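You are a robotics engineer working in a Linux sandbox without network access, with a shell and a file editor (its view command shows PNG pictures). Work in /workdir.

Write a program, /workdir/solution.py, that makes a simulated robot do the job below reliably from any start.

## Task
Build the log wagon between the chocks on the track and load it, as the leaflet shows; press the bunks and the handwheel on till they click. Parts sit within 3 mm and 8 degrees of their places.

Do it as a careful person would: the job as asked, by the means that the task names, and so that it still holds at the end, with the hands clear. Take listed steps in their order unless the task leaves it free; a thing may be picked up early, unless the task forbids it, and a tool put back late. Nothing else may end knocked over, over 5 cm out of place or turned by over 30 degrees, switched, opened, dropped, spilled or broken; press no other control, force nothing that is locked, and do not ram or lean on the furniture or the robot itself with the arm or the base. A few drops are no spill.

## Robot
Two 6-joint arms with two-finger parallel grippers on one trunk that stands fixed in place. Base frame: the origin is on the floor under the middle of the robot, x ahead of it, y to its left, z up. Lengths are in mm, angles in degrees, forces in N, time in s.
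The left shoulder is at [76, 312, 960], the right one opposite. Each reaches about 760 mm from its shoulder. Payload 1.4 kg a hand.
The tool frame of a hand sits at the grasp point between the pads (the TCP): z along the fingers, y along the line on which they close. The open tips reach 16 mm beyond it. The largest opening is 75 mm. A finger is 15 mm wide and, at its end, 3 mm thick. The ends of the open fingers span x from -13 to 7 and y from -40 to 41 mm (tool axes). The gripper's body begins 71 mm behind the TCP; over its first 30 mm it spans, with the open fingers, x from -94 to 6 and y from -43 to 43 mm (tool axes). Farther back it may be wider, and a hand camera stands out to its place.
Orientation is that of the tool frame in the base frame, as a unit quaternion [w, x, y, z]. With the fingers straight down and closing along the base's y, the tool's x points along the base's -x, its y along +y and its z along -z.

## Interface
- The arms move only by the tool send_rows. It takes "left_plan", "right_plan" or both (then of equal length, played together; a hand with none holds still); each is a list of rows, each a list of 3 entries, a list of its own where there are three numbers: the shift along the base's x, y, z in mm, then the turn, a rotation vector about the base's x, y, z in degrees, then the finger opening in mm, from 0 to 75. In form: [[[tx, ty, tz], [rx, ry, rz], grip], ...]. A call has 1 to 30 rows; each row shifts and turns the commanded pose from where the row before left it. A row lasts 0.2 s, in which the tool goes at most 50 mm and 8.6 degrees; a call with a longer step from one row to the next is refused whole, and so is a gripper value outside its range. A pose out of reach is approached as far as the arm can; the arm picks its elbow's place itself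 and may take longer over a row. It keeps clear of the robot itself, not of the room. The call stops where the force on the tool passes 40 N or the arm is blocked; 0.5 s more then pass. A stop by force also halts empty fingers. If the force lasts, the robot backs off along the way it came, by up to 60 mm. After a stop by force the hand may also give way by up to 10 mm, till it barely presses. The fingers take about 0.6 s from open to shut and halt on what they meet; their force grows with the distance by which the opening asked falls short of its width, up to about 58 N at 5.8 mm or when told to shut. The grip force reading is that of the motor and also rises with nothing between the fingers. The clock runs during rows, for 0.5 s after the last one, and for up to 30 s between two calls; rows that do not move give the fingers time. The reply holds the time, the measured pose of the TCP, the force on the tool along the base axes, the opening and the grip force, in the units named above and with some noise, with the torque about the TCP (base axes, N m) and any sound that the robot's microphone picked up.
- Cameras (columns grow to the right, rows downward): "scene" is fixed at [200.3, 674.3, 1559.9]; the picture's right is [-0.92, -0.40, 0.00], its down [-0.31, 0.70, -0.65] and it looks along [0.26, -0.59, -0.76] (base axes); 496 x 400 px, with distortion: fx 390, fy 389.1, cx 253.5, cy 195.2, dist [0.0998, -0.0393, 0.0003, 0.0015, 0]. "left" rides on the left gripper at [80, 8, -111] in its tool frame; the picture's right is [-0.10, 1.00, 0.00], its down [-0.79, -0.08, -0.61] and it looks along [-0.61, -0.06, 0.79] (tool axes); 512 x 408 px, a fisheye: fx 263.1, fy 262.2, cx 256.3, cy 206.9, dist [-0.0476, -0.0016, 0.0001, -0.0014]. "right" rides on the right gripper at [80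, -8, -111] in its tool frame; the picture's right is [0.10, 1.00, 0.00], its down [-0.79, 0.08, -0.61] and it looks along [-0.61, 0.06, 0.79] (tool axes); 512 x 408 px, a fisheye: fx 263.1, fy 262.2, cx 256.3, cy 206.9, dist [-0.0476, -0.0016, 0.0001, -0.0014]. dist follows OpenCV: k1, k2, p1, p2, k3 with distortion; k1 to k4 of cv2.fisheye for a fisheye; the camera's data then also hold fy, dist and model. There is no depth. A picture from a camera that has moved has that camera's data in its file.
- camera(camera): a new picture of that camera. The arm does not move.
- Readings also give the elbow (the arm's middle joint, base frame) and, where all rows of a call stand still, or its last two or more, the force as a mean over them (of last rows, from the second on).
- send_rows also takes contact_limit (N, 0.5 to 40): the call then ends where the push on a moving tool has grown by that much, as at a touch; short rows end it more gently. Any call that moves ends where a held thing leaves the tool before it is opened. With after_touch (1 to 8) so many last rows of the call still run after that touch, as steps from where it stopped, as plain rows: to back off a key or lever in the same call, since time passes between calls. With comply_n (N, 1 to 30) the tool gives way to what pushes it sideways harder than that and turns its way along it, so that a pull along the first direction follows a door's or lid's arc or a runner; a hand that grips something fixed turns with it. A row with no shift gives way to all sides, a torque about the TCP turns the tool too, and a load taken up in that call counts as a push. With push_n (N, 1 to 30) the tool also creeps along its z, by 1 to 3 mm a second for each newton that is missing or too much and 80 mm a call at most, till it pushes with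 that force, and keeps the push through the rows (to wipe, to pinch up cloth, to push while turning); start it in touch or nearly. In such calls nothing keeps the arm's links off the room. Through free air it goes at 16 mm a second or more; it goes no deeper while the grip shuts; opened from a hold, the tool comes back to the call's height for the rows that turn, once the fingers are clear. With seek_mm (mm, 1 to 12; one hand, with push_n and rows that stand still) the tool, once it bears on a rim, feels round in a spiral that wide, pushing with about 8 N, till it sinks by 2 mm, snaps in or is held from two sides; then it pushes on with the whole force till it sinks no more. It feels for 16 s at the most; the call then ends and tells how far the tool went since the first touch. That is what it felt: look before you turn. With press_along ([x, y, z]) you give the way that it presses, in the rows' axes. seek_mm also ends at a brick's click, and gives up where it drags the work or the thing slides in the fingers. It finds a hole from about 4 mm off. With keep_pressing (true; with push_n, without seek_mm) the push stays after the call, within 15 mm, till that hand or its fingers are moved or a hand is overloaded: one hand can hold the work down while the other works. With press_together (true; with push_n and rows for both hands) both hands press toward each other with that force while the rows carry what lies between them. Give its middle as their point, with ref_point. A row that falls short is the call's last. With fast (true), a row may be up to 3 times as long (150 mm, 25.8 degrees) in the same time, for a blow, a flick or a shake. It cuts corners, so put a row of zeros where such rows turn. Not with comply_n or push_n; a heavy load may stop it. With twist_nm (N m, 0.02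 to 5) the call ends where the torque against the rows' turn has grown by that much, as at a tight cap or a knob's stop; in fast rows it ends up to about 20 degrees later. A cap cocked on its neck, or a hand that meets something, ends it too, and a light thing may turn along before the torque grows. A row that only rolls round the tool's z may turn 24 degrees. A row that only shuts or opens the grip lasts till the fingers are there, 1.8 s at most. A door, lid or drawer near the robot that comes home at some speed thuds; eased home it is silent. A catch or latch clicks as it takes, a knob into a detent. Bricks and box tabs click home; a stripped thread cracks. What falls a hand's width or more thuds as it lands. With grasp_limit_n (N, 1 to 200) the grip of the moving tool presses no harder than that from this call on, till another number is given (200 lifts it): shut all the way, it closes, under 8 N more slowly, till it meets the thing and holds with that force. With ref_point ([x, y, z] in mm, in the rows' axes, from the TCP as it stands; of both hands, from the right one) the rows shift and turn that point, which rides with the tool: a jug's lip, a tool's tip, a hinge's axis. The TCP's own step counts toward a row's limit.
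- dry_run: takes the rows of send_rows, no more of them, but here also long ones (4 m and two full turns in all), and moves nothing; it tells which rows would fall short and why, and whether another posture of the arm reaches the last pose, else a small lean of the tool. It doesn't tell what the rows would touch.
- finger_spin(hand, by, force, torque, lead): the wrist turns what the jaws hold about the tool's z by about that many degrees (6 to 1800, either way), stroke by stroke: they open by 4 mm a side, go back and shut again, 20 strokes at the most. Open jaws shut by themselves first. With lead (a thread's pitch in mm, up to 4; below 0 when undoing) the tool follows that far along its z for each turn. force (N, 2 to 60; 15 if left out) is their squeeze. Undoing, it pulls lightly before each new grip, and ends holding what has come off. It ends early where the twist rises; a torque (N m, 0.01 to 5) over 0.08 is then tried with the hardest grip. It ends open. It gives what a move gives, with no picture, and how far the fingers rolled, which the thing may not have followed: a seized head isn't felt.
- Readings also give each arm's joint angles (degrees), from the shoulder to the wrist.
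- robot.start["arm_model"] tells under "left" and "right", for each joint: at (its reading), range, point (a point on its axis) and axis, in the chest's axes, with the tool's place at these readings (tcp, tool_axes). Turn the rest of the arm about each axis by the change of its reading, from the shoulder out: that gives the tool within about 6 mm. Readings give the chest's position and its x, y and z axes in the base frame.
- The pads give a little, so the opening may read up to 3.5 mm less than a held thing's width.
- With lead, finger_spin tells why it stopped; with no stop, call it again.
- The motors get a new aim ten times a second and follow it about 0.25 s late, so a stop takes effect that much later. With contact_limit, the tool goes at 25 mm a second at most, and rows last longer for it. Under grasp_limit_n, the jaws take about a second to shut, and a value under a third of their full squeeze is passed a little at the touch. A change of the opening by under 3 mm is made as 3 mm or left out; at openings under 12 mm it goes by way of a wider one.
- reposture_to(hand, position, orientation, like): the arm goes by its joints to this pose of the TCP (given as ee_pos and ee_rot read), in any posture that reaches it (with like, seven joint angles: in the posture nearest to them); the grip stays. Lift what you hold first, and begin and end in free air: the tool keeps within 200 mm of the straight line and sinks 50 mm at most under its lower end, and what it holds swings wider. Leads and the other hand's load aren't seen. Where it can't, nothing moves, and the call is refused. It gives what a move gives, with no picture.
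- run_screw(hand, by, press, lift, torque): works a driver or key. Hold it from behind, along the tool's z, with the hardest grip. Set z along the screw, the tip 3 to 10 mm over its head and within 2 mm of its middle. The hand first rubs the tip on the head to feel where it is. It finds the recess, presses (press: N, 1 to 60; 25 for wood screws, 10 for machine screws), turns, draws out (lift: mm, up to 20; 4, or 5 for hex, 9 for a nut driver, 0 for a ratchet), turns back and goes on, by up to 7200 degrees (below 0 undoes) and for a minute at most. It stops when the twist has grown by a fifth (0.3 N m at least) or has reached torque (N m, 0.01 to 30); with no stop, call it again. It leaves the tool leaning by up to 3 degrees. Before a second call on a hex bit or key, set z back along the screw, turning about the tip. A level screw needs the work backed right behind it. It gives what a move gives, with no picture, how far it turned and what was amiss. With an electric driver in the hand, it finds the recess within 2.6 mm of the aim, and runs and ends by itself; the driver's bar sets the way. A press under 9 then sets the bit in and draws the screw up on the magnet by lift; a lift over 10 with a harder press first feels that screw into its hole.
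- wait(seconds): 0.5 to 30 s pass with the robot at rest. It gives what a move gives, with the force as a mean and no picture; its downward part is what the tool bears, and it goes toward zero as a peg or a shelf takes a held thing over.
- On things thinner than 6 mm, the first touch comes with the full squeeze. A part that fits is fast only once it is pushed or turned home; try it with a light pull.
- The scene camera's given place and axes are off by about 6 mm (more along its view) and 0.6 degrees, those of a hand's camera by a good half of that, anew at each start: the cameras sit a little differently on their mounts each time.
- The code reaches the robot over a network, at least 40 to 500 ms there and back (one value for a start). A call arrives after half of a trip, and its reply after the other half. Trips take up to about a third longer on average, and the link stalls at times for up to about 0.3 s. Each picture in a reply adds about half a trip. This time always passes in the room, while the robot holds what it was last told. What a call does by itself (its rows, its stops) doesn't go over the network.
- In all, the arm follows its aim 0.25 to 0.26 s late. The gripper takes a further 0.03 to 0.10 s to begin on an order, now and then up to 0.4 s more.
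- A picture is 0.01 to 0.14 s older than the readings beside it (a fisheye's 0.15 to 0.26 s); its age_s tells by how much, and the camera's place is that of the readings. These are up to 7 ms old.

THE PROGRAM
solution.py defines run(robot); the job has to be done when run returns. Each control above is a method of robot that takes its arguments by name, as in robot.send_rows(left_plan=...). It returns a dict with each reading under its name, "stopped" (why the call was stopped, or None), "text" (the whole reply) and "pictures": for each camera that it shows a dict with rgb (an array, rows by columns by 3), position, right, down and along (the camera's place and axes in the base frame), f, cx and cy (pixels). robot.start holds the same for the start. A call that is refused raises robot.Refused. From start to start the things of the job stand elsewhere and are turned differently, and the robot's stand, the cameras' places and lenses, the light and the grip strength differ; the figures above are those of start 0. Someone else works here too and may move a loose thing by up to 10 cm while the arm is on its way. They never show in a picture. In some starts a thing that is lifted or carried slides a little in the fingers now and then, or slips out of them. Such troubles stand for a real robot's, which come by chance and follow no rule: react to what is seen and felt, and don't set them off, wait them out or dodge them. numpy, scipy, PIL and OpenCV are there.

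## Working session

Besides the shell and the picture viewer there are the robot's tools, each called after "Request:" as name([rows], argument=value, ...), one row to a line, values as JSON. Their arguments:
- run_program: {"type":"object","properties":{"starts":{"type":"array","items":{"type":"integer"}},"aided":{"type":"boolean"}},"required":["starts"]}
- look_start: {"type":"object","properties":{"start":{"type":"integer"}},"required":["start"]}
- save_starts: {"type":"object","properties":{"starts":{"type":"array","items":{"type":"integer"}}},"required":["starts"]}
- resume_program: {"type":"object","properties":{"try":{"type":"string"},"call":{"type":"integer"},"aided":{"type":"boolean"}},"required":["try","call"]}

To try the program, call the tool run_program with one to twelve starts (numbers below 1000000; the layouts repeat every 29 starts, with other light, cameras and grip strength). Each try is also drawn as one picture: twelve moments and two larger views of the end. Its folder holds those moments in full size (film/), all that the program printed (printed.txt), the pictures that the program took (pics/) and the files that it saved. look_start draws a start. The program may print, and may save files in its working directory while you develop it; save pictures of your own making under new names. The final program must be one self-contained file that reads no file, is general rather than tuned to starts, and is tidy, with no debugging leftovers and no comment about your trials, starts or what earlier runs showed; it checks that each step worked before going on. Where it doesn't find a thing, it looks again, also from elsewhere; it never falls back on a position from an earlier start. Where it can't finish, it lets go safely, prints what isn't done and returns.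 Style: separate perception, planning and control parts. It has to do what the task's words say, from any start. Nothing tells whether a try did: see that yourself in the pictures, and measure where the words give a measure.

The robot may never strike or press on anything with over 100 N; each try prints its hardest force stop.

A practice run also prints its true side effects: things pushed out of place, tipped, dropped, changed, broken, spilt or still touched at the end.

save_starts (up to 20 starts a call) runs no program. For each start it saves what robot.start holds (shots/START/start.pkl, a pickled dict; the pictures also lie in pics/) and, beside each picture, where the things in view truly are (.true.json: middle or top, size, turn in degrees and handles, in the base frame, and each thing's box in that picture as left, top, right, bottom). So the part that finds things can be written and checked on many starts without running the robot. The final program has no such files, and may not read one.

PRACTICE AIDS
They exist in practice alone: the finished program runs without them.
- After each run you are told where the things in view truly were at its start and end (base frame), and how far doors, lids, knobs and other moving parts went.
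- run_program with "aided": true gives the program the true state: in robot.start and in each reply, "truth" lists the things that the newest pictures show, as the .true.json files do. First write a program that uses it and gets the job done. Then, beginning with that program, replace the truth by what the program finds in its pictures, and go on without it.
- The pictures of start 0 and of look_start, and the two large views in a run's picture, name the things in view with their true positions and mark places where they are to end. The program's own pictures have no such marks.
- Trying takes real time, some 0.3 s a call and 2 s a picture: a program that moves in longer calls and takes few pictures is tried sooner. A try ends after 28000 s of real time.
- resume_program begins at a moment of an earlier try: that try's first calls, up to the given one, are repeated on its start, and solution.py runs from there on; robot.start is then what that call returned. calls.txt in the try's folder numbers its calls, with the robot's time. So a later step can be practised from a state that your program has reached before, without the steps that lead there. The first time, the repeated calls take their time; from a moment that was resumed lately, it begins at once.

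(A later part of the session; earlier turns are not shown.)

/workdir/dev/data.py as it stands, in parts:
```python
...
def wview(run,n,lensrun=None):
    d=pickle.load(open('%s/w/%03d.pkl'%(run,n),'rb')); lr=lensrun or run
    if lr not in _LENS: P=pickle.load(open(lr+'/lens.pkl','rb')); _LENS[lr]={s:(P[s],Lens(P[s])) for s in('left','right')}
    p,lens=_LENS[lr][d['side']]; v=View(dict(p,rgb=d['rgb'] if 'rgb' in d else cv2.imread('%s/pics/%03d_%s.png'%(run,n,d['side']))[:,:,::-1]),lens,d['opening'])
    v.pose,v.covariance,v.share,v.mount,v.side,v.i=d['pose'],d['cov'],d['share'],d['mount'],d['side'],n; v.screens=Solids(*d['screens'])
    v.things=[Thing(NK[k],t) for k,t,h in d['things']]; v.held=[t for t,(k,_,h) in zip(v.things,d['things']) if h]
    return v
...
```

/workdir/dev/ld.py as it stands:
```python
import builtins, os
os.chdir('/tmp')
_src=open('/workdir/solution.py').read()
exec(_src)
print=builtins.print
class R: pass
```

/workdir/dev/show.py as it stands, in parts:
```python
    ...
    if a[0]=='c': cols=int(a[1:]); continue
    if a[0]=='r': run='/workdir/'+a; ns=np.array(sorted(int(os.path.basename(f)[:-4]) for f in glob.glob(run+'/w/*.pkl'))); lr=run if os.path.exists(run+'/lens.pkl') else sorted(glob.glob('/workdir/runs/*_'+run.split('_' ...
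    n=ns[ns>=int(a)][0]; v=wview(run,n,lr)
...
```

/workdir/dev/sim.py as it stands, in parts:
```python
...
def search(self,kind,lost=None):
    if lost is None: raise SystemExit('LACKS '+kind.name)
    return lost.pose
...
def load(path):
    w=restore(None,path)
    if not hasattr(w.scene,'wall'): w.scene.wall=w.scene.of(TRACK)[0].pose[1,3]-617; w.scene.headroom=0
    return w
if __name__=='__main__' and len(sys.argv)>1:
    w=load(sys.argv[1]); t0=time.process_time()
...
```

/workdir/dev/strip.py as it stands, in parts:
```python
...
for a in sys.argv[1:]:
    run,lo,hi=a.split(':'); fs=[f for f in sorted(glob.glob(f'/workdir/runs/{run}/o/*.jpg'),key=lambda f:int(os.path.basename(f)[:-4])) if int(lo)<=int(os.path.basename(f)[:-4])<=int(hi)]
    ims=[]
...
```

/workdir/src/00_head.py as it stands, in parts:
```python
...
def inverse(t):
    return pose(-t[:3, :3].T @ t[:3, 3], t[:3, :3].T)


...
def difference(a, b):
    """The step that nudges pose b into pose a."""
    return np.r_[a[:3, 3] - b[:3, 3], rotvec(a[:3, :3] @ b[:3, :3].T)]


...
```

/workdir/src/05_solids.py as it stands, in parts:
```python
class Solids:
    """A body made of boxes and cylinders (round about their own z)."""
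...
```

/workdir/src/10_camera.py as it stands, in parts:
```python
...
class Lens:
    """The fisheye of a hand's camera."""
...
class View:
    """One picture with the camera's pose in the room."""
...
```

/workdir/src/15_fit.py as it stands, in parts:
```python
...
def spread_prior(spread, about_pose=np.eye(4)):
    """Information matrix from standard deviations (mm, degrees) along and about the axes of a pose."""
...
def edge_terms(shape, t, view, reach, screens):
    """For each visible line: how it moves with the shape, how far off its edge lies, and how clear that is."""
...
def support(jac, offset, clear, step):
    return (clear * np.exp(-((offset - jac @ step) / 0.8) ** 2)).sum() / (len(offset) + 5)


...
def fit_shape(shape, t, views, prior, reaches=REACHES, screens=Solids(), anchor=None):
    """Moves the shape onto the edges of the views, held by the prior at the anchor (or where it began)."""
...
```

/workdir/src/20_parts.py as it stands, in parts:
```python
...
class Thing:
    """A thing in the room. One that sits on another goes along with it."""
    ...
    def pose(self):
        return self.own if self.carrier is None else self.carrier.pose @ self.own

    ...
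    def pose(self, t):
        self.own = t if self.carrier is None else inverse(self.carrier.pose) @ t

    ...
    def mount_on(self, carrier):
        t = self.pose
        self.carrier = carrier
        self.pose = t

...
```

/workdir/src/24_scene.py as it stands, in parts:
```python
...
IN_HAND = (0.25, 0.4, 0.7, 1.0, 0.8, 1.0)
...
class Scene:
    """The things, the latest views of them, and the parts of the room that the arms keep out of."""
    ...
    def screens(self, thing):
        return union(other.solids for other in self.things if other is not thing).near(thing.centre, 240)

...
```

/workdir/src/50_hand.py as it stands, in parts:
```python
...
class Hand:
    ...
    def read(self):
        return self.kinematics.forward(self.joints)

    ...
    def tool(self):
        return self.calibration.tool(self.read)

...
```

```bash
cd /workdir; cat > dev/held.py <<'E'
import sys,glob,pickle
exec(open('/workdir/dev/ld.py').read())
np.set_printoptions(precision=1,suppress=True,linewidth=200); cv2.setNumThreads(1)
KINDS={k.name:k for k in list(globals().values()) if isinstance(k,Kind)}
def load_view(w,lens):
    v=View(dict(rgb=w['rgb'],position=w['pose'][:3,3],right=w['pose'][:3,0],down=w['pose'][:3,1],along=w['pose'][:3,2]),lens[w['side']],w['opening'])
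    v.mount,v.covariance,v.share=w['mount'],w['cov'],w['share']; v.screens=Solids(*w['screens']); return v
def episodes(run,kinds=None):
    d='/workdir/runs/'+run; lens={s:Lens(p) for s,p in pickle.load(open(d+'/lens.pkl','rb')).items() if s!='scene'}
    ns=sorted(int(os.path.basename(f)[:-4]) for f in glob.glob(d+'/w/*.pkl')); k=0; prev=None
    while k<len(ns):
        ws=[pickle.load(open(d+'/w/%03d.pkl'%ns[k],'rb'))]; n=ns[k]; k+=1
        if k<len(ns) and ns[k]==n+1:
            w2=pickle.load(open(d+'/w/%03d.pkl'%ns[k],'rb'))
            if w2['side']!=ws[0]['side']: ws.append(w2); k+=1
        held=[t for t in ws[0]['things'] if t[2]]
        if not held: prev=None; continue
        name,t,_=held[0]; tool=ws[0]['pose']@inverse(ws[0]['mount']); own=inverse(tool)@t
        if prev is not None and (not kinds or name in kinds):
            views=[load_view(w,lens) for w in ws]; scene=Scene()
            scene.things=[Thing(KINDS[a],b) for a,b,c in ws[0]['things'] if not c]
            thing=Thing(KINDS[name],tool@prev); thing.mount_on(views[0]); scene.things.append(thing)
            yield n,scene,thing,views,own
        prev=own
if __name__=='__main__':
  for run in sys.argv[1:]:
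    for n,scene,thing,views,own in episodes(run):
        d=difference(own,thing.own); d[3:]=np.degrees(d[3:])
        if np.linalg.norm(d[:3])<2.5 and np.linalg.norm(d[3:])<3: continue
        sc=scene.screens(thing); out=[]
        for t in (thing.pose,views[0].tool@own):
            t=fit_shape(thing.kind.shape,t,views,spread_prior(IN_HAND),(3,2,1.5),screens=sc).pose
            e=[edge_terms(thing.kind.shape,t,v,1.5,sc) for v in views]
            s=[support(*x,np.zeros(6))*(len(x[1])+5) for x in e]
            out.append('%.2f=%.0f/%d (own %.0f/%d)'%(sum(s)/(5+sum(len(x[1]) for x in e)),sum(s),sum(len(x[1]) for x in e),s[0],len(e[0][1])))
        w=(views[0].tool@own)[:3,3]-thing.pose[:3,3]
        print(run[-3:],n,thing.kind.name[:6],len(views),'world',w,'rot %.0f'%np.linalg.norm(d[3:]),'kept',out[0],'slid',out[1],flush=True)
E
(python dev/held.py $(ls runs | grep ^076) > /tmp/h76.txt 2>&1 &  python dev/held.py $(ls runs | grep ^077) > /tmp/h77.txt 2>&1; wait); cat /tmp/h76.txt /tmp/h77.txt | sort -k3,3 -s | cut -c1-150
```

```text
230 361 bunk 1 world [-0.1 -0.1 -0.1] rot 91 kept 0.85=70/77 (own 70/77) slid 0.84=70/78 (own 70/78)
230 363 bunk 1 world [0.  0.  0.1] rot 91 kept 0.86=70/77 (own 70/77) slid 0.86=70/77 (own 70/77)
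230 388 bunk 2 world [ 0.2  0.1 -0.3] rot 101 kept 0.74=142/188 (own 73/85) slid 0.74=143/189 (own 74/85)
230 391 bunk 2 world [ 0.   0.  -0.1] rot 101 kept 0.71=138/189 (own 74/84) slid 0.71=138/189 (own 74/84)
230 401 bunk 2 world [ 0.  -0.1  0.1] rot 101 kept 0.76=147/190 (own 75/85) slid 0.76=148/190 (own 75/85)
230 414 bunk 2 world [-0.1  0.1  0.1] rot 101 kept 0.80=156/190 (own 77/85) slid 0.81=157/190 (own 77/85)
230 445 bunk 2 world [ 0.2  0.1 -0.1] rot 91 kept 0.65=138/206 (own 52/75) slid 0.66=140/206 (own 52/75)
230 448 bunk 2 world [ 0.2  0.  -0.2] rot 91 kept 0.65=137/205 (own 52/75) slid 0.66=139/206 (own 51/75)
230 460 bunk 2 world [ 0.  -0.   0.1] rot 91 kept 0.67=138/203 (own 53/75) slid 0.66=138/203 (own 53/75)
230 464 bunk 2 world [-0.1 -0.1  0. ] rot 91 kept 0.65=136/205 (own 55/75) slid 0.65=135/205 (own 54/74)
231 354 bunk 2 world [-0.1 -0.1  0. ] rot 91 kept 0.69=146/208 (own 84/97) slid 0.68=146/208 (own 84/97)
231 357 bunk 2 world [ 0.2 -0.1 -0.2] rot 91 kept 0.69=145/206 (own 83/97) slid 0.69=146/206 (own 82/97)
231 372 bunk 2 world [-0.  -0.   0.1] rot 91 kept 0.76=160/207 (own 85/98) slid 0.76=160/207 (own 86/98)
231 400 bunk 1 world [ 1.2 -1.9 -1.4] rot 93 kept 0.65=40/56 (own 40/56) slid 0.79=48/55 (own 48/55)
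231 402 bunk 1 world [-0.  -0.1 -0. ] rot 91 kept 0.80=49/56 (own 49/56) slid 0.79=47/55 (own 47/55)
231 429 bunk 1 world [ 0.  0. -0.] rot 91 kept 0.80=50/58 (own 50/58) slid 0.80=50/58 (own 50/58)
231 459 bunk 1 world [-0.1 -0.  -0.1] rot 155 kept 0.69=35/46 (own 35/46) slid 0.68=33/44 (own 33/44)
231 461 bunk 1 world [-0. -0.  0.] rot 91 kept 0.76=33/38 (own 33/38) slid 0.76=33/38 (own 33/38)
231 493 bunk 2 world [-0.   0.2 -0.6] rot 101 kept 0.60=89/143 (own 37/55) slid 0.61=91/144 (own 38/55)
231 496 bunk 2 world [ 0.1 -0.2 -0. ] rot 101 kept 0.65=94/140 (own 38/55) slid 0.66=96/141 (own 38/55)
231 511 bunk 2 world [ 0.  -0.1  0.2] rot 101 kept 0.72=107/144 (own 37/55) slid 0.72=107/144 (own 36/55)
233 353 bunk 2 world [ 0.1  0.  -1.2] rot 101 kept 0.67=136/200 (own 71/88) slid 0.67=138/200 (own 71/88)
233 356 bunk 2 world [ 0.1 -0.  -0. ] rot 101 kept 0.72=146/199 (own 72/88) slid 0.71=146/199 (own 73/88)
233 371 bunk 2 world [ 0.2  0.  -0.1] rot 101 kept 0.72=147/199 (own 74/88) slid 0.73=149/199 (own 74/88)
233 375 bunk 2 world [-0.  -0.1  0. ] rot 101 kept 0.76=135/174 (own 74/88) slid 0.75=135/175 (own 74/88)
233 398 bunk 2 world [-0.3  0.1  0.3] rot 91 kept 0.59=120/199 (own 62/88) slid 0.62=127/199 (own 64/88)
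233 401 bunk 2 world [-0.3 -0.2  0.1] rot 91 kept 0.56=116/203 (own 69/94) slid 0.58=122/205 (own 69/94)
233 415 bunk 2 world [-0.3 -0.   0.3] rot 91 kept 0.71=148/204 (own 71/94) slid 0.71=150/205 (own 72/94)
233 419 bunk 2 world [ 0.  -0.1 -0. ] rot 91 kept 0.70=146/205 (own 71/94) slid 0.70=147/205 (own 71/94)
234 320 bunk 1 world [ 0.1 -0.   0. ] rot 91 kept 0.84=78/88 (own 78/88) slid 0.84=78/88 (own 78/88)
234 322 bunk 1 world [ 0. -0. -0.] rot 91 kept 0.87=80/88 (own 80/88) slid 0.87=81/88 (own 81/88)
234 347 bunk 2 world [-0.1  0.1 -0. ] rot 101 kept 0.71=130/177 (own 61/77) slid 0.71=130/178 (own 61/77)
234 350 bunk 2 world [ 0.  -0.  -0.1] rot 101 kept 0.74=138/180 (own 64/78) slid 0.75=139/180 (own 64/78)
234 365 bunk 2 world [-0.1  0.1  0.2] rot 101 kept 0.80=149/182 (own 64/78) slid 0.80=150/183 (own 64/78)
234 392 bunk 1 world [-0.1 -0.1 -0. ] rot 91 kept 0.85=83/93 (own 83/93) slid 0.85=83/93 (own 83/93)
234 394 bunk 1 world [0.  0.1 0. ] rot 91 kept 0.86=84/93 (own 84/93) slid 0.86=84/93 (own 84/93)
234 418 bunk 2 world [-0.   0.  -0.1] rot 101 kept 0.76=161/208 (own 69/88) slid 0.76=162/209 (own 69/89)
234 421 bunk 2 world [-0. -0. -0.] rot 101 kept 0.79=169/209 (own 71/89) slid 0.79=169/209 (own 71/89)
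234 436 bunk 2 world [-0.   0.1  0.1] rot 101 kept 0.82=174/206 (own 72/89) slid 0.83=175/206 (own 72/89)
236 314 bunk 1 world [-0.  -0.  -0.1] rot 91 kept 0.83=74/85 (own 74/85) slid 0.82=74/85 (own 74/85)
236 316 bunk 1 world [-0.  0. -0.] rot 91 kept 0.82=73/85 (own 73/85) slid 0.82=73/85 (own 73/85)
236 342 bunk 2 world [-0.   0.1  0. ] rot 101 kept 0.73=141/188 (own 75/91) slid 0.73=141/188 (own 75/91)
236 345 bunk 2 world [ 0.1 -0.  -0.3] rot 101 kept 0.75=148/193 (own 75/91) slid 0.75=148/193 (own 74/91)
236 360 bunk 2 world [-0.1  0.2  0.2] rot 101 kept 0.82=159/188 (own 77/91) slid 0.82=160/190 (own 77/91)
236 389 bunk 2 world [-0.1  0.   0.1] rot 91 kept 0.67=141/205 (own 76/93) slid 0.67=141/205 (own 76/93)
236 392 bunk 2 world [-0.1 -0.1  0.1] rot 91 kept 0.71=148/203 (own 79/92) slid 0.72=150/203 (own 80/92)
236 408 bunk 2 world [-0.1  0.   0. ] rot 91 kept 0.78=162/202 (own 80/93) slid 0.78=162/202 (own 81/93)
237 393 bunk 1 world [-0.  -0.  -0.1] rot 91 kept 0.81=76/90 (own 76/90) slid 0.80=76/90 (own 76/90)
237 395 bunk 1 world [-0.  -0.1  0.1] rot 91 kept 0.82=78/90 (own 78/90) slid 0.82=78/90 (own 78/90)
237 421 bunk 2 world [ 0.2  0.  -0.2] rot 101 kept 0.75=162/213 (own 76/95) slid 0.75=162/213 (own 76/95)
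237 424 bunk 2 world [ 0.3  0.  -0.2] rot 101 kept 0.76=167/214 (own 82/95) slid 0.77=168/214 (own 81/95)
237 430 bunk 2 world [ 0.1 -0.1 -0.1] rot 101 kept 0.77=169/215 (own 80/95) slid 0.77=169/215 (own 80/95)
237 444 bunk 2 world [-0.1  0.   0.1] rot 101 kept 0.83=183/214 (own 82/95) slid 0.84=183/214 (own 82/95)
237 477 bunk 2 world [ 0.2  0.  -0. ] rot 91 kept 0.59=103/169 (own 50/65) slid 0.61=106/169 (own 50/65)
237 480 bunk 2 world [ 0.1  0.1 -0.1] rot 91 kept 0.59=103/168 (own 47/65) slid 0.61=104/166 (own 46/64)
237 492 bunk 2 world [ 0.2  0.  -0. ] rot 91 kept 0.67=116/167 (own 47/64) slid 0.68=118/167 (own 48/65)
237 496 bunk 2 world [ 0.1 -0.   0.1] rot 91 kept 0.62=107/169 (own 49/65) slid 0.63=108/168 (own 49/65)
238 338 bunk 1 world [-0. -0.  0.] rot 108 kept 0.85=79/88 (own 79/88) slid 0.86=80/88 (own 80/88)
238 340 bunk 1 world [-0. -0.  0.] rot 91 kept 0.86=80/88 (own 80/88) slid 0.86=80/88 (own 80/88)
238 364 bunk 2 world [ 0.1 -0.  -0.1] rot 101 kept 0.69=139/198 (own 73/94) slid 0.71=143/198 (own 73/94)
238 367 bunk 2 world [ 0.  -0.1 -0. ] rot 101 kept 0.72=146/199 (own 74/94) slid 0.72=146/197 (own 73/92)
238 380 bunk 2 world [ 0.1 -0.1 -0.2] rot 101 kept 0.80=167/204 (own 75/93) slid 0.80=168/204 (own 75/94)
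238 413 bunk 2 world [-0.   0.2 -0.8] rot 90 kept 0.50=93/182 (own 33/52) slid 0.53=99/181 (own 35/51)
238 416 bunk 2 world [ 0.1  0.2 -0.1] rot 91 kept 0.62=114/180 (own 36/51) slid 0.63=116/180 (own 37/51)
238 433 bunk 2 world [0.  0.1 0. ] rot 91 kept 0.60=111/179 (own 35/50) slid 0.61=111/179 (own 36/50)
240 540 bunk 2 world [-0.1 -0.1 -0.3] rot 91 kept 0.66=106/156 (own 39/51) slid 0.66=107/156 (own 40/51)
240 543 bunk 2 world [ 0.1 -0.1 -0.1] rot 91 kept 0.67=108/156 (own 37/51) slid 0.67=109/156 (own 36/51)
240 557 bunk 2 world [-0.2  0.1 -0.7] rot 91 kept 0.52=83/156 (own 35/51) slid 0.54=87/156 (own 33/51)
240 566 bunk 2 world [ 0.  -0.   0.6] rot 91 kept 0.60=97/156 (own 35/51) slid 0.62=99/155 (own 35/51)
240 583 bunk 2 world [ 0.  -0.   0.1] rot 91 kept 0.70=111/155 (own 37/51) slid 0.69=111/155 (own 37/51)
240 619 bunk 1 world [-0.1 -0.1  0.1] rot 91 kept 0.72=44/56 (own 44/56) slid 0.72=44/56 (own 44/56)
240 621 bunk 1 world [ 0.1  0.  -0. ] rot 91 kept 0.73=45/56 (own 45/56) slid 0.73=45/56 (own 45/56)
240 652 bunk 2 world [-0.1  0.1 -0.1] rot 101 kept 0.72=104/139 (own 17/22) slid 0.72=104/139 (own 17/22)
240 655 bunk 2 world [ 0.  -0.  -0.1] rot 101 kept 0.72=100/135 (own 16/22) slid 0.71=99/135 (own 15/22)
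240 670 bunk 2 world [ 0.1 -0.  -0.1] rot 101 kept 0.79=108/131 (own 15/22) slid 0.79=108/131 (own 15/22)
241 337 bunk 2 world [ 0.1  0.1 -0.2] rot 91 kept 0.63=111/171 (own 49/67) slid 0.64=113/171 (own 49/67)
241 340 bunk 2 world [0.1 0.  0.1] rot 91 kept 0.66=118/174 (own 51/69) slid 0.66=118/174 (own 51/69)
241 355 bunk 2 world [ 0.1 -0.2  0.1] rot 91 kept 0.64=115/174 (own 52/69) slid 0.64=116/175 (own 51/69)
241 359 bunk 2 world [ 0.1  0.1 -0.1] rot 91 kept 0.66=121/178 (own 53/69) slid 0.68=125/178 (own 54/69)
241 394 bunk 2 world [ 0.9  0.1 -3.3] rot 92 kept 0.48=99/202 (own 53/90) slid 0.66=138/203 (own 75/90)
241 397 bunk 2 world [-0.3  0.   0.2] rot 91 kept 0.66=138/203 (own 73/90) slid 0.69=144/203 (own 74/90)
241 412 bunk 2 world [-0.2 -0.1  0.1] rot 91 kept 0.77=159/203 (own 77/90) slid 0.77=159/203 (own 75/90)
244 379 bunk 1 world [-0.1 -0.1 -0. ] rot 91 kept 0.85=86/96 (own 86/96) slid 0.85=86/96 (own 86/96)
244 381 bunk 1 world [0. 0. 0.] rot 91 kept 0.86=87/96 (own 87/96) slid 0.86=87/96 (own 87/96)
244 405 bunk 2 world [ 0. -0. -0.] rot 101 kept 0.73=160/213 (own 65/93) slid 0.73=160/213 (own 64/93)
244 408 bunk 2 world [ 0.1 -0.  -0.2] rot 101 kept 0.75=162/212 (own 72/94) slid 0.75=162/213 (own 72/94)
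244 420 bunk 2 world [0. 0. 0.] rot 101 kept 0.79=173/213 (own 71/94) slid 0.80=174/213 (own 71/94)
244 463 bunk 2 world [0.1 0.1 0. ] rot 91 kept 0.67=142/209 (own 78/95) slid 0.67=143/208 (own 77/94)
244 466 bunk 2 world [0.1 0.  0. ] rot 91 kept 0.62=132/208 (own 80/94) slid 0.62=133/208 (own 80/94)
244 481 bunk 2 world [-0. -0.  0.] rot 91 kept 0.69=150/213 (own 79/93) slid 0.69=150/213 (own 78/93)
244 485 bunk 2 world [-0.1 -0.1 -0.1] rot 90 kept 0.62=137/216 (own 74/92) slid 0.62=139/218 (own 74/92)
245 389 bunk 1 world [-0.1 -0.1  0. ] rot 91 kept 0.82=76/88 (own 76/88) slid 0.83=77/88 (own 77/88)
245 391 bunk 1 world [-0. -0. -0.] rot 91 kept 0.84=78/88 (own 78/88) slid 0.83=78/88 (own 78/88)
245 415 bunk 2 world [ 0.1 -0.1 -0. ] rot 101 kept 0.79=169/208 (own 76/88) slid 0.79=169/208 (own 76/88)
245 418 bunk 2 world [ 0.1 -0.  -0.1] rot 101 kept 0.78=166/207 (own 77/88) slid 0.78=166/207 (own 77/88)
245 434 bunk 2 world [-0.2  0.1  0.1] rot 101 kept 0.79=168/207 (own 78/88) slid 0.79=168/207 (own 78/88)
245 466 bunk 2 world [-0.1  0.1 -1. ] rot 90 kept 0.61=108/172 (own 44/66) slid 0.63=110/170 (own 45/64)
245 469 bunk 2 world [ 0.2 -0.1  0. ] rot 91 kept 0.64=113/170 (own 47/65) slid 0.65=113/170 (own 46/65)
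245 485 bunk 2 world [ 0.1  0.1 -0.1] rot 91 kept 0.73=128/169 (own 45/65) slid 0.74=127/168 (own 44/65)
245 489 bunk 2 world [0.1 0.1 0.1] rot 91 kept 0.75=130/169 (own 52/65) slid 0.75=130/169 (own 52/65)
246 548 bunk 1 world [ 0.   0.1 -0. ] rot 91 kept 0.80=84/100 (own 84/100) slid 0.80=83/99 (own 83/99)
246 550 bunk 1 world [0.  0.1 0. ] rot 91 kept 0.80=83/99 (own 83/99) slid 0.80=83/99 (own 83/99)
246 575 bunk 2 world [ 0.   0.1 -0. ] rot 101 kept 0.72=145/198 (own 77/94) slid 0.72=146/198 (own 77/94)
246 578 bunk 2 world [ 0.1 -0.1 -0.1] rot 101 kept 0.67=139/203 (own 73/94) slid 0.67=139/202 (own 73/94)
246 590 bunk 2 world [-0.  0.  0.] rot 101 kept 0.73=152/204 (own 76/94) slid 0.73=153/204 (own 76/94)
246 594 bunk 2 world [-0.1  0.   0. ] rot 101 kept 0.71=147/203 (own 78/94) slid 0.71=146/202 (own 78/94)
246 624 bunk 2 world [ 0.1  0.1 -0.2] rot 91 kept 0.51=85/161 (own 18/32) slid 0.51=85/161 (own 18/32)
246 627 bunk 2 world [ 1.6 -0.1 -0.5] rot 90 kept 0.52=87/161 (own 19/32) slid 0.64=106/161 (own 18/32)
246 641 bunk 2 world [ 0.  -0.   0.1] rot 91 kept 0.64=105/160 (own 20/32) slid 0.62=103/160 (own 20/32)
247 344 bunk 1 world [-0.1 -0.  -0.1] rot 118 kept 0.82=81/94 (own 81/94) slid 0.82=82/95 (own 82/95)
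247 346 bunk 1 world [ 0.  -0.1 -1. ] rot 92 kept 0.84=83/94 (own 83/94) slid 0.84=83/94 (own 83/94)
247 378 bunk 2 world [-0.2 -0.   0.3] rot 101 kept 0.70=132/185 (own 67/85) slid 0.70=135/187 (own 70/87)
247 381 bunk 2 world [-0.1 -0.   0.1] rot 101 kept 0.72=140/188 (own 74/87) slid 0.73=141/188 (own 75/87)
247 398 bunk 2 world [-0.   0.1 -0. ] rot 101 kept 0.78=151/188 (own 74/87) slid 0.79=154/190 (own 75/88)
247 430 bunk 2 world [ 0.1  0.1 -0.3] rot 91 kept 0.63=119/183 (own 56/74) slid 0.63=119/183 (own 56/74)
247 433 bunk 2 world [ 0.   0.  -0.1] rot 91 kept 0.72=142/193 (own 57/73) slid 0.72=143/194 (own 58/74)
247 450 bunk 2 world [-0.1  0.2 -0.1] rot 91 kept 0.69=137/195 (own 59/75) slid 0.69=138/195 (own 58/75)
248 391 bunk 2 world [-0.2  0.1  0.1] rot 91 kept 0.61=129/207 (own 74/92) slid 0.62=130/206 (own 72/91)
248 394 bunk 2 world [ 0.2 -0.1 -0.2] rot 91 kept 0.66=142/210 (own 74/93) slid 0.66=143/212 (own 74/93)
248 407 bunk 2 world [-0.2  0.1  0.1] rot 92 kept 0.69=154/219 (own 76/92) slid 0.69=153/217 (own 75/92)
248 437 bunk 2 world [ 0.2  0.1 -0.3] rot 91 kept 0.61=130/208 (own 76/96) slid 0.62=133/208 (own 76/96)
248 440 bunk 2 world [ 0.1 -0.   0. ] rot 91 kept 0.62=131/207 (own 74/95) slid 0.62=132/207 (own 75/95)
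248 455 bunk 2 world [ 0.2  0.1 -0.2] rot 91 kept 0.72=152/208 (own 74/96) slid 0.72=153/207 (own 74/96)
248 459 bunk 2 world [ 0.1 -0.1  0.1] rot 91 kept 0.64=136/207 (own 75/95) slid 0.64=136/207 (own 75/95)
249 383 bunk 2 world [ 0.2  0.  -0.1] rot 91 kept 0.63=117/180 (own 50/73) slid 0.64=120/181 (own 50/73)
249 386 bunk 2 world [ 0.2  0.1 -0.1] rot 91 kept 0.71=140/192 (own 54/73) slid 0.72=143/192 (own 54/73)
249 398 bunk 2 world [ 0.2 -0.1 -0. ] rot 91 kept 0.64=126/192 (own 54/73) slid 0.66=130/192 (own 54/73)
249 415 bunk 2 world [-0.1 -0.1  0.1] rot 91 kept 0.77=149/189 (own 55/73) slid 0.77=148/188 (own 54/72)
249 419 bunk 2 world [ 0.3  0.1 -0.2] rot 91 kept 0.70=137/192 (own 58/73) slid 0.71=140/192 (own 58/73)
249 451 bunk 2 world [ 0.1 -0.  -0.1] rot 91 kept 0.71=152/210 (own 73/90) slid 0.71=152/209 (own 72/89)
249 454 bunk 2 world [ 0.1 -0.  -0. ] rot 91 kept 0.73=154/207 (own 73/89) slid 0.73=155/208 (own 74/90)
249 471 bunk 2 world [-0.1  0.  -0. ] rot 91 kept 0.76=163/208 (own 76/90) slid 0.76=163/208 (own 76/90)
249 475 bunk 2 world [-0.1 -0.1  0.1] rot 91 kept 0.76=162/210 (own 76/91) slid 0.76=162/210 (own 76/91)
250 404 bunk 1 world [-0. -0.  0.] rot 91 kept 0.84=70/78 (own 70/78) slid 0.84=69/78 (own 69/78)
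250 406 bunk 1 world [-0. -0. -0.] rot 91 kept 0.84=70/78 (own 70/78) slid 0.84=70/78 (own 70/78)
250 432 bunk 2 world [ 0.1 -0.  -0. ] rot 101 kept 0.80=174/213 (own 74/93) slid 0.80=173/213 (own 73/93)
250 435 bunk 2 world [-0.  -0.1 -0.1] rot 101 kept 0.75=163/211 (own 73/91) slid 0.75=163/211 (own 73/91)
250 453 bunk 2 world [-0.1  0.1  0.1] rot 101 kept 0.79=173/213 (own 78/93) slid 0.80=173/213 (own 78/93)
250 484 bunk 2 world [ 0.1 -0.  -0.4] rot 102 kept 0.56=112/194 (own 52/82) slid 0.57=113/193 (own 51/81)
250 487 bunk 2 world [ 0.2 -0.1 -0. ] rot 101 kept 0.60=115/187 (own 48/76) slid 0.62=118/186 (own 48/75)
250 503 bunk 2 world [ 1.6 -0.1 -0.4] rot 101 kept 0.65=122/183 (own 52/76) slid 0.73=140/187 (own 55/78)
251 427 bunk 1 world [-0.1  0.   0.1] rot 101 kept 0.80=69/81 (own 69/81) slid 0.81=70/81 (own 70/81)
251 429 bunk 1 world [-0.  0.  0.] rot 91 kept 0.81=71/83 (own 71/83) slid 0.81=72/83 (own 72/83)
251 454 bunk 2 world [ 0.9 -0.3 -2.1] rot 100 kept 0.70=152/212 (own 67/89) slid 0.75=163/211 (own 66/89)
251 457 bunk 2 world [-0.2  0.   0.1] rot 101 kept 0.70=152/211 (own 62/89) slid 0.72=155/211 (own 63/89)
< truncated lines 146-1708 >
...1/163)
241 98 wheels 2 world [ 0.  0. -0.] rot 91 kept 0.67=208/307 (own 120/163) slid 0.67=209/307 (own 121/163)
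241 121 wheels 2 world [ 0.4 -0.1 -0.4] rot 91 kept 0.69=251/360 (own 111/162) slid 0.69=250/359 (own 109/161)
241 124 wheels 2 world [-0.1 -0.  -0.1] rot 91 kept 0.65=239/360 (own 111/162) slid 0.66=240/361 (own 111/162)
241 139 wheels 2 world [ 0.2 -0.  -0.2] rot 91 kept 0.65=239/360 (own 113/162) slid 0.66=241/362 (own 113/163)
241 142 wheels 2 world [-0.1 -0.1  0.1] rot 91 kept 0.63=230/360 (own 110/164) slid 0.63=232/360 (own 111/163)
244 75 wheels 2 world [-0.2 -0.2  0.5] rot 91 kept 0.65=206/311 (own 122/162) slid 0.66=208/311 (own 122/162)
244 78 wheels 2 world [-0.2 -0.  -0. ] rot 91 kept 0.64=202/312 (own 127/162) slid 0.64=201/311 (own 126/161)
244 88 wheels 2 world [-0.1  0.   0.1] rot 91 kept 0.62=197/310 (own 121/161) slid 0.62=196/310 (own 121/161)
244 102 wheels 2 world [ 0.1  0.  -0.1] rot 91 kept 0.62=194/309 (own 119/161) slid 0.62=194/309 (own 118/161)
244 107 wheels 2 world [-0.1 -0.   0. ] rot 91 kept 0.62=195/310 (own 120/161) slid 0.62=195/310 (own 120/161)
244 129 wheels 2 world [ 1.2 -0.3 -2.2] rot 101 kept 0.50=151/300 (own 89/155) slid 0.58=177/300 (own 92/155)
244 132 wheels 2 world [-0.   0.   0.1] rot 101 kept 0.61=187/303 (own 100/155) slid 0.61=187/303 (own 100/155)
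244 151 wheels 2 world [ 0.  -0.   0.1] rot 101 kept 0.62=190/301 (own 101/155) slid 0.62=189/301 (own 101/155)
244 154 wheels 2 world [-0.  -0.1 -0.5] rot 101 kept 0.57=173/299 (own 96/154) slid 0.57=173/298 (own 96/154)
245 82 wheels 2 world [ 0.2  0.1 -0.1] rot 101 kept 0.60=182/300 (own 106/159) slid 0.60=184/301 (own 106/159)
245 85 wheels 2 world [0.1 0.  0. ] rot 101 kept 0.60=182/300 (own 104/158) slid 0.60=183/300 (own 103/158)
245 99 wheels 2 world [-0.2  0.   0.2] rot 101 kept 0.63=188/294 (own 109/158) slid 0.63=190/296 (own 109/158)
245 104 wheels 2 world [ 0.  0. -0.] rot 101 kept 0.61=182/295 (own 107/157) slid 0.60=181/295 (own 107/157)
245 126 wheels 2 world [-0.1 -0.   0.2] rot 91 kept 0.66=199/298 (own 121/163) slid 0.67=199/292 (own 117/161)
245 129 wheels 2 world [0.1 0.  0.1] rot 91 kept 0.64=198/305 (own 114/161) slid 0.64=197/305 (own 112/161)
245 140 wheels 2 world [-0.1 -0.   0.1] rot 91 kept 0.66=202/304 (own 116/161) slid 0.65=202/304 (own 116/161)
245 151 wheels 2 world [ 0.1 -0.  -0.1] rot 91 kept 0.68=209/304 (own 116/162) slid 0.67=209/304 (own 116/162)
245 167 wheels 2 world [-0.   0.1 -0.1] rot 91 kept 0.67=208/307 (own 119/161) slid 0.66=208/308 (own 121/162)
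245 173 wheels 2 world [-0.1  0.  -0.1] rot 91 kept 0.65=202/304 (own 116/161) slid 0.65=200/304 (own 117/161)
246 74 wheels 2 world [-0.   0.1  0.4] rot 101 kept 0.64=197/302 (own 117/163) slid 0.65=199/302 (own 117/163)
246 77 wheels 2 world [-0.2 -0.   0.3] rot 101 kept 0.60=187/305 (own 112/162) slid 0.61=189/304 (own 113/161)
246 91 wheels 2 world [-0.  -0.1 -0.3] rot 101 kept 0.59=187/309 (own 120/164) slid 0.60=188/309 (own 120/163)
246 95 wheels 2 world [ 0.1  0.  -0. ] rot 101 kept 0.61=193/311 (own 117/164) slid 0.61=194/311 (own 118/164)
246 117 wheels 2 world [ 0.1 -0.  -0.1] rot 101 kept 0.63=193/300 (own 113/161) slid 0.64=194/300 (own 114/161)
246 120 wheels 2 world [-0.1 -0.   0.1] rot 101 kept 0.63=191/299 (own 112/161) slid 0.63=191/298 (own 111/161)
246 132 wheels 2 world [-0.   0.1 -0. ] rot 101 kept 0.65=199/299 (own 121/162) slid 0.65=198/300 (own 121/163)
246 139 wheels 2 world [-0.1 -0.   0.2] rot 101 kept 0.67=202/296 (own 119/162) slid 0.67=203/298 (own 118/162)
247 74 wheels 2 world [ 0.2  0.  -0. ] rot 101 kept 0.59=175/290 (own 108/163) slid 0.60=176/290 (own 107/163)
247 77 wheels 2 world [0.1 0.1 0. ] rot 101 kept 0.57=171/296 (own 99/164) slid 0.57=173/296 (own 98/165)
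247 91 wheels 2 world [-0.  -0.1  0. ] rot 101 kept 0.61=183/293 (own 105/164) slid 0.61=182/292 (own 105/163)
247 96 wheels 2 world [-0.1  0.1  0.2] rot 101 kept 0.65=192/291 (own 108/164) slid 0.65=193/291 (own 109/164)
247 118 wheels 2 world [-0.1 -0.   0.4] rot 91 kept 0.70=217/305 (own 124/161) slid 0.70=218/305 (own 123/161)
247 121 wheels 2 world [ 0.   0.  -0.1] rot 91 kept 0.66=203/305 (own 124/161) slid 0.66=203/304 (own 124/160)
247 132 wheels 2 world [-0. -0.  0.] rot 91 kept 0.66=205/305 (own 119/161) slid 0.66=206/305 (own 119/161)
247 146 wheels 2 world [ 0.   0.1 -0. ] rot 91 kept 0.66=206/306 (own 120/160) slid 0.66=205/306 (own 120/160)
247 153 wheels 2 world [ 0.2  0.  -0.1] rot 91 kept 0.64=199/305 (own 120/160) slid 0.64=199/304 (own 119/160)
248 75 wheels 2 world [-0.1  0.   0.1] rot 91 kept 0.59=178/296 (own 106/166) slid 0.59=179/296 (own 107/166)
248 78 wheels 2 world [-0.1 -0.1  0.2] rot 91 kept 0.62=187/295 (own 113/165) slid 0.63=187/294 (own 111/164)
248 91 wheels 2 world [ 0.1  0.  -0.1] rot 91 kept 0.66=199/295 (own 117/164) slid 0.66=199/296 (own 118/165)
248 95 wheels 2 world [ 0.1 -0.  -0.1] rot 91 kept 0.60=181/294 (own 108/166) slid 0.61=181/293 (own 108/165)
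248 118 wheels 2 world [-0.3  0.   0.6] rot 91 kept 0.59=173/287 (own 96/153) slid 0.60=175/287 (own 97/153)
248 121 wheels 2 world [-0.   0.1 -0.2] rot 91 kept 0.62=181/288 (own 104/153) slid 0.61=181/290 (own 103/154)
248 133 wheels 2 world [-0.1  0.   0.1] rot 91 kept 0.61=180/289 (own 107/154) slid 0.60=176/288 (own 106/154)
248 140 wheels 2 world [ 0.1  0.1 -0. ] rot 91 kept 0.61=176/285 (own 105/152) slid 0.60=175/286 (own 105/152)
249 75 wheels 2 world [-0.2 -0.3  0.1] rot 91 kept 0.65=201/304 (own 109/162) slid 0.65=202/304 (own 110/162)
249 78 wheels 2 world [ 0.   0.1 -0.1] rot 91 kept 0.62=194/307 (own 110/162) slid 0.63=197/307 (own 112/162)
249 86 wheels 2 world [0.1 0.  0. ] rot 91 kept 0.62=192/306 (own 106/162) slid 0.61=190/305 (own 104/161)
249 96 wheels 2 world [ 0.1  0.  -0. ] rot 91 kept 0.60=184/304 (own 100/162) slid 0.61=186/303 (own 100/161)
249 105 wheels 2 world [-0.1  0.  -0. ] rot 91 kept 0.63=194/304 (own 108/161) slid 0.63=194/304 (own 108/161)
249 118 wheels 2 world [ 0.1 -0.1 -0. ] rot 91 kept 0.66=206/307 (own 107/161) slid 0.66=206/307 (own 107/161)
249 120 wheels 2 world [-0.2 -0.   0.1] rot 91 kept 0.64=198/306 (own 104/161) slid 0.64=198/306 (own 104/161)
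249 144 wheels 2 world [ 0.3  0.  -0.3] rot 91 kept 0.61=187/302 (own 100/156) slid 0.61=188/301 (own 100/156)
249 147 wheels 2 world [ 0.2  0.1 -0.5] rot 91 kept 0.62=192/304 (own 102/156) slid 0.62=193/304 (own 100/156)
249 162 wheels 2 world [ 0.  -0.1 -0. ] rot 91 kept 0.64=199/304 (own 107/156) slid 0.64=200/305 (own 108/157)
249 167 wheels 2 world [-0.  0. -0.] rot 91 kept 0.62=191/304 (own 111/157) slid 0.62=191/303 (own 111/157)
250 75 wheels 2 world [ 0.2 -0.  -0.1] rot 101 kept 0.62=191/302 (own 106/159) slid 0.62=191/302 (own 105/159)
250 78 wheels 2 world [ 0.1 -0.1 -0.6] rot 101 kept 0.62=192/305 (own 106/158) slid 0.64=197/305 (own 107/158)
250 91 wheels 2 world [-0.3  0.2  0.7] rot 101 kept 0.61=189/304 (own 111/158) slid 0.64=195/302 (own 111/159)
250 98 wheels 2 world [ 0.   0.  -0.1] rot 101 kept 0.62=189/299 (own 111/159) slid 0.62=189/299 (own 112/159)
250 138 wheels 1 world [ 0.1  0.1 -0.1] rot 112 kept 0.55=87/152 (own 87/152) slid 0.54=84/150 (own 84/150)
250 140 wheels 1 world [-0.  -0.   0.1] rot 91 kept 0.51=78/150 (own 78/150) slid 0.51=79/151 (own 79/151)
250 165 wheels 2 world [-0.   0.   0.1] rot 101 kept 0.62=186/296 (own 106/158) slid 0.62=186/296 (own 107/158)
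250 168 wheels 2 world [-0.1  0.   0.2] rot 101 kept 0.61=181/294 (own 103/158) slid 0.60=180/294 (own 103/158)
250 182 wheels 2 world [ 0.2  0.1 -0.3] rot 101 kept 0.61=181/291 (own 108/158) slid 0.61=180/291 (own 106/158)
250 187 wheels 2 world [-0.   0.  -0.1] rot 101 kept 0.61=184/295 (own 104/158) slid 0.62=187/297 (own 104/158)
251 77 wheels 2 world [ 0.2  0.1 -0.1] rot 101 kept 0.65=204/310 (own 116/162) slid 0.66=207/311 (own 116/162)
251 80 wheels 2 world [-0.  0.  0.] rot 101 kept 0.66=209/311 (own 111/162) slid 0.66=209/311 (own 111/162)
251 92 wheels 2 world [ 0.1  0.  -0.1] rot 101 kept 0.67=209/309 (own 115/162) slid 0.66=207/311 (own 113/163)
251 98 wheels 2 world [-0.1  0.  -0. ] rot 101 kept 0.64=200/307 (own 116/164) slid 0.63=199/309 (own 115/164)
251 121 wheels 2 world [0.1 0.  0.3] rot 91 kept 0.62=234/371 (own 117/160) slid 0.63=235/370 (own 116/160)
251 124 wheels 2 world [-0.1 -0.  -0.1] rot 91 kept 0.62=234/371 (own 119/160) slid 0.63=235/371 (own 120/160)
251 138 wheels 2 world [ 0.1  0.1 -0.1] rot 91 kept 0.57=215/374 (own 112/160) slid 0.57=214/373 (own 111/160)
251 144 wheels 2 world [ 0.   0.  -0.1] rot 91 kept 0.60=224/369 (own 122/160) slid 0.59=221/368 (own 122/160)
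252 76 wheels 2 world [-0.5  0.1  0.7] rot 91 kept 0.57=176/307 (own 104/162) slid 0.61=191/306 (own 105/162)
252 79 wheels 2 world [-0.2 -0.1  0.2] rot 91 kept 0.62=190/302 (own 105/163) slid 0.62=191/304 (own 104/164)
252 85 wheels 2 world [-0.1  0.  -0. ] rot 91 kept 0.65=203/307 (own 107/163) slid 0.65=204/307 (own 107/163)
252 100 wheels 2 world [-0.  0. -0.] rot 91 kept 0.65=206/309 (own 110/163) slid 0.65=204/309 (own 110/163)
252 103 wheels 2 world [ 0.1 -0.3 -0.2] rot 92 kept 0.64=204/311 (own 108/166) slid 0.64=202/310 (own 108/165)
252 126 wheels 2 world [-0.4  0.1  0.6] rot 91 kept 0.58=214/362 (own 94/159) slid 0.61=224/360 (own 96/158)
252 129 wheels 2 world [-0.2 -0.   0.2] rot 91 kept 0.60=224/365 (own 94/157) slid 0.60=223/366 (own 95/158)
252 144 wheels 2 world [ 0.  -0.   0.1] rot 91 kept 0.63=234/364 (own 101/157) slid 0.64=235/364 (own 101/157)
252 149 wheels 2 world [ 0.   0.1 -0.1] rot 91 kept 0.63=226/357 (own 100/157) slid 0.62=226/357 (own 101/157)
253 77 wheels 2 world [ 0.4 -0.1 -0.4] rot 101 kept 0.62=189/298 (own 105/158) slid 0.63=192/299 (own 104/158)
253 80 wheels 2 world [0.  0.  0.1] rot 101 kept 0.60=182/301 (own 100/158) slid 0.60=182/300 (own 99/158)
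253 94 wheels 2 world [ 0.2 -0.  -0.3] rot 101 kept 0.62=191/301 (own 104/158) slid 0.61=187/301 (own 101/158)
253 99 wheels 2 world [-0.1 -0.2 -0.5] rot 101 kept 0.62=190/301 (own 110/160) slid 0.62=192/303 (own 109/160)
253 122 wheels 2 world [-0.4  0.1  0.5] rot 101 kept 0.58=173/296 (own 106/160) slid 0.60=179/293 (own 108/159)
253 125 wheels 2 world [-0.2 -0.   0.3] rot 101 kept 0.60=178/294 (own 106/159) slid 0.60=180/292 (own 106/158)
253 139 wheels 2 world [ 0.2  0.  -0.1] rot 101 kept 0.63=186/290 (own 111/158) slid 0.64=188/290 (own 110/158)
253 145 wheels 2 world [-0.2  0.1  0.1] rot 101 kept 0.63=185/290 (own 107/159) slid 0.63=185/291 (own 107/159)
254 76 wheels 2 world [-0.2  0.2  0.8] rot 101 kept 0.67=202/299 (own 108/157) slid 0.68=207/299 (own 109/157)
254 79 wheels 2 world [-0.2  0.   0.1] rot 101 kept 0.64=195/299 (own 108/157) slid 0.64=195/299 (own 108/157)
254 94 wheels 2 world [ 0.1 -0.  -0.5] rot 101 kept 0.65=200/302 (own 116/157) slid 0.65=200/302 (own 115/157)
254 99 wheels 2 world [ 0.  -0.  -0.1] rot 101 kept 0.63=194/303 (own 116/158) slid 0.63=195/303 (own 115/158)
254 123 wheels 2 world [-0.3  0.1  0.4] rot 101 kept 0.60=177/291 (own 107/158) slid 0.62=182/288 (own 108/158)
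254 126 wheels 2 world [-0.2 -0.   0.1] rot 101 kept 0.63=185/290 (own 108/158) slid 0.64=188/290 (own 109/158)
254 141 wheels 2 world [ 0.1 -0.  -0.1] rot 101 kept 0.66=194/291 (own 113/158) slid 0.66=195/292 (own 113/159)
254 145 wheels 2 world [-0.1  0.1  0.1] rot 101 kept 0.64=188/290 (own 114/158) slid 0.64=190/290 (own 113/158)
255 111 wheels 2 world [ 0.3  0.  -0.1] rot 101 kept 0.65=245/370 (own 121/160) slid 0.65=244/370 (own 119/160)
255 114 wheels 2 world [ 0.1 -0.  -0. ] rot 101 kept 0.63=238/372 (own 117/160) slid 0.63=236/372 (own 115/160)
255 126 wheels 2 world [ 0.1  0.  -0.3] rot 101 kept 0.64=237/368 (own 112/160) slid 0.63=235/369 (own 111/160)
255 131 wheels 2 world [0.  0.  0.1] rot 101 kept 0.65=239/364 (own 113/160) slid 0.64=239/365 (own 113/160)
255 154 wheels 2 world [ 0.4  0.2 -0.1] rot 91 kept 0.66=248/373 (own 124/161) slid 0.66=250/373 (own 123/161)
255 157 wheels 2 world [ 0.4 -0.  -0.2] rot 91 kept 0.62=234/371 (own 115/161) slid 0.63=236/372 (own 113/162)
255 169 wheels 2 world [-0.1 -0.   0.2] rot 91 kept 0.62=231/368 (own 110/161) slid 0.62=233/368 (own 110/161)
255 175 wheels 2 world [ 0.8  0.2 -0.9] rot 91 kept 0.55=204/364 (own 109/162) slid 0.57=210/365 (own 105/162)
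256 100 wheels 2 world [ 0.4 -0.  -0.2] rot 101 kept 0.66=207/309 (own 117/163) slid 0.67=210/309 (own 119/163)
256 103 wheels 2 world [ 0.5 -0.1 -0.8] rot 101 kept 0.60=189/309 (own 117/162) slid 0.60=190/309 (own 115/161)
256 122 wheels 2 world [-0.4  0.   0.5] rot 101 kept 0.59=184/309 (own 109/161) slid 0.60=190/309 (own 110/161)
256 129 wheels 2 world [ 0.   0.1 -0.1] rot 101 kept 0.61=186/300 (own 114/161) slid 0.60=185/302 (own 114/161)
256 152 wheels 2 world [-0.2 -0.   0.5] rot 102 kept 0.61=221/357 (own 117/161) slid 0.61=212/342 (own 117/161)
256 155 wheels 2 world [-0.1 -0.1 -0.1] rot 101 kept 0.58=213/362 (own 118/161) slid 0.58=214/362 (own 118/161)
256 171 wheels 2 world [ 0.  -0.  -0.1] rot 101 kept 0.63=231/358 (own 122/161) slid 0.64=231/358 (own 123/161)
256 175 wheels 2 world [-0.2  0.   0.2] rot 101 kept 0.60=216/355 (own 119/161) slid 0.60=214/352 (own 117/161)
257 75 wheels 2 world [ 0.2  0.  -0.2] rot 101 kept 0.62=189/298 (own 109/160) slid 0.62=189/299 (own 109/160)
257 78 wheels 2 world [ 0.3 -0.1 -0.4] rot 101 kept 0.62=192/303 (own 106/160) slid 0.62=193/305 (own 106/162)
257 92 wheels 2 world [-0.1  0.1  0.2] rot 101 kept 0.62=190/302 (own 108/160) slid 0.62=190/302 (own 107/160)
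257 97 wheels 2 world [ 0.1  0.  -0. ] rot 101 kept 0.63=190/296 (own 108/160) slid 0.63=190/297 (own 107/160)
257 120 wheels 2 world [ 0.4  0.2 -0.1] rot 91 kept 0.68=211/306 (own 121/164) slid 0.69=210/299 (own 118/162)
257 123 wheels 2 world [-0.1  0.1  0.1] rot 91 kept 0.65=201/306 (own 115/161) slid 0.64=200/306 (own 115/161)
257 136 wheels 2 world [ 0.   0.  -0.2] rot 91 kept 0.66=208/309 (own 120/161) slid 0.66=209/310 (own 122/162)
257 139 wheels 2 world [-0.1 -0.   0. ] rot 91 kept 0.66=207/308 (own 120/162) slid 0.66=206/308 (own 119/162)
258 82 wheels 2 world [ 0.   0.1 -0.1] rot 91 kept 0.57=218/374 (own 96/164) slid 0.57=214/373 (own 95/164)
258 85 wheels 2 world [-0.   0.1 -0.1] rot 91 kept 0.56=209/370 (own 100/163) slid 0.55=207/371 (own 100/164)
258 99 wheels 2 world [ 0.1 -0.1 -0.2] rot 91 kept 0.57=213/369 (own 103/164) slid 0.57=213/369 (own 103/164)
258 104 wheels 2 world [-0.  -0.  -0.1] rot 91 kept 0.56=207/364 (own 97/164) slid 0.56=209/365 (own 98/164)
258 127 wheels 2 world [ 0.2  0.1 -0.6] rot 91 kept 0.57=170/293 (own 91/153) slid 0.57=171/294 (own 92/153)
258 130 wheels 2 world [-0.1 -0.1  0. ] rot 91 kept 0.62=189/297 (own 102/157) slid 0.63=190/297 (own 103/158)
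258 144 wheels 2 world [0.1 0.  0. ] rot 91 kept 0.61=184/298 (own 99/158) slid 0.61=185/298 (own 99/158)
258 150 wheels 2 world [-0.2  0.1  0.2] rot 91 kept 0.57=168/291 (own 92/155) slid 0.57=169/289 (own 92/153)
```

```bash
cd /workdir; cat /tmp/h76.txt /tmp/h77.txt | python3 -c "
import sys,re
for l in sorted(sys.stdin,key=lambda l:l.split()[2]):
    m=re.search(r'\[(.*?)\]',l)
    if m and sum(float(x)**2 for x in m.group(1).split())>2.6**2: print(re.sub(r' rot \d+','',l.strip()).replace('world ',''))
" > /tmp/hf.txt; wc -l /tmp/hf.txt; awk '{print $3}' /tmp/hf.txt | uniq -c; grep stake /tmp/hf.txt | cut -c1-120 | head -48
```

```text
42 /tmp/hf.txt
      2 bunk
      2 frame
      1 handwh
      4 log
     33 stake
231 688 stake 2 [1.1 2.4 0.1] kept 0.58=60/97 (own 24/45) slid 0.62=69/105 (own 26/51)
233 622 stake 2 [ 0.8 -2.2 -2.7] kept 0.53=51/92 (own 30/47) slid 0.67=69/97 (own 34/50)
233 697 stake 2 [ 0.5  1.  -4. ] kept 0.66=54/77 (own 22/34) slid 0.71=61/81 (own 24/37)
234 550 stake 2 [1.7 2.6 5.7] kept 0.52=56/104 (own 23/48) slid 0.69=68/94 (own 25/45)
236 528 stake 2 [ 1.8  2.3 -6.9] kept 0.54=51/89 (own 20/44) slid 0.58=55/89 (own 15/43)
236 532 stake 2 [ 1.6  3.  -1.1] kept 0.55=61/107 (own 14/51) slid 0.63=74/111 (own 25/54)
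236 540 stake 2 [-2.6 -4.6  3.9] kept 0.58=67/110 (own 20/53) slid 0.69=76/105 (own 29/50)
236 664 stake 2 [ 0.6  1.4 -2.7] kept 0.42=43/96 (own 34/43) slid 0.73=70/90 (own 35/43)
236 753 stake 2 [ 1.2  1.3 -3.2] kept 0.38=38/93 (own 28/42) slid 0.67=65/91 (own 26/42)
237 709 stake 2 [ 0.9 -0.7 -2.5] kept 0.40=42/99 (own 36/54) slid 0.67=72/103 (own 35/54)
238 554 stake 2 [-2.2  2.9  3.1] kept 0.45=49/105 (own 40/56) slid 0.74=82/105 (own 40/57)
238 557 stake 2 [-1.4  2.   2.1] kept 0.47=53/109 (own 44/59) slid 0.66=73/107 (own 44/59)
238 572 stake 2 [ 1.5 -2.  -2.3] kept 0.48=53/104 (own 41/58) slid 0.73=71/92 (own 36/51)
238 646 stake 2 [-0.7  0.  -4.8] kept 0.69=55/75 (own 27/39) slid 0.80=53/62 (own 26/33)
245 735 stake 2 [ 1.2 -1.6 -2.1] kept 0.53=58/106 (own 50/61) slid 0.78=89/109 (own 46/59)
245 827 stake 2 [ 1.1 -0.9 -2.2] kept 0.42=43/99 (own 39/54) slid 0.61=64/100 (own 36/53)
245 904 stake 2 [ 0.1  3.8 -1. ] kept 0.71=61/81 (own 25/38) slid 0.77=66/81 (own 31/40)
245 911 stake 2 [-0.3 -2.8  0.1] kept 0.70=57/77 (own 25/38) slid 0.79=63/75 (own 29/36)
246 320 stake 2 [-2.9  1.2  5.8] kept 0.49=60/116 (own 47/55) slid 0.82=91/106 (own 42/50)
246 475 stake 2 [-0.1  0.  -6.9] kept 0.77=69/84 (own 30/40) slid 0.84=67/75 (own 32/37)
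246 942 stake 2 [-0.2  3.   0.5] kept 0.61=59/91 (own 23/44) slid 0.69=68/93 (own 30/47)
247 581 stake 2 [ 1.7 -0.6 -2.8] kept 0.46=44/91 (own 39/48) slid 0.74=77/99 (own 42/52)
247 687 stake 2 [-0.2  3.1  5. ] kept 0.40=41/99 (own 19/47) slid 0.65=63/92 (own 22/43)
248 758 stake 2 [ 1.2  3.  -0.1] kept 0.66=48/67 (own 24/34) slid 0.72=54/70 (own 29/36)
250 798 stake 2 [-0.6 -0.3 -4.3] kept 0.70=65/87 (own 28/42) slid 0.75=63/80 (own 26/38)
251 763 stake 2 [-2.2  1.4  1.4] kept 0.42=46/105 (own 38/55) slid 0.72=77/102 (own 35/53)
252 673 stake 2 [ 1.8  0.5 -7.2] kept 0.61=52/80 (own 29/44) slid 0.70=48/64 (own 26/33)
254 588 stake 2 [-2.3  1.3  4.2] kept 0.50=61/117 (own 44/57) slid 0.81=92/108 (own 42/52)
255 751 stake 2 [-2.6 -1.6  1.7] kept 0.51=55/104 (own 44/57) slid 0.80=86/103 (own 45/57)
255 999 stake 2 [-0.1 -0.7 -7.3] kept 0.72=72/96 (own 33/42) slid 0.75=58/72 (own 27/33)
256 422 stake 1 [ 3.1  1.  -0.3] kept 0.53=29/49 (own 29/49) slid 0.62=36/53 (own 36/53)
258 636 stake 2 [-1.   0.1 -2.6] kept 0.67=54/76 (own 28/41) slid 0.73=59/76 (own 30/40)
258 661 stake 2 [-0.9  1.5  2.2] kept 0.44=48/103 (own 30/52) slid 0.55=59/102 (own 29/51)
```

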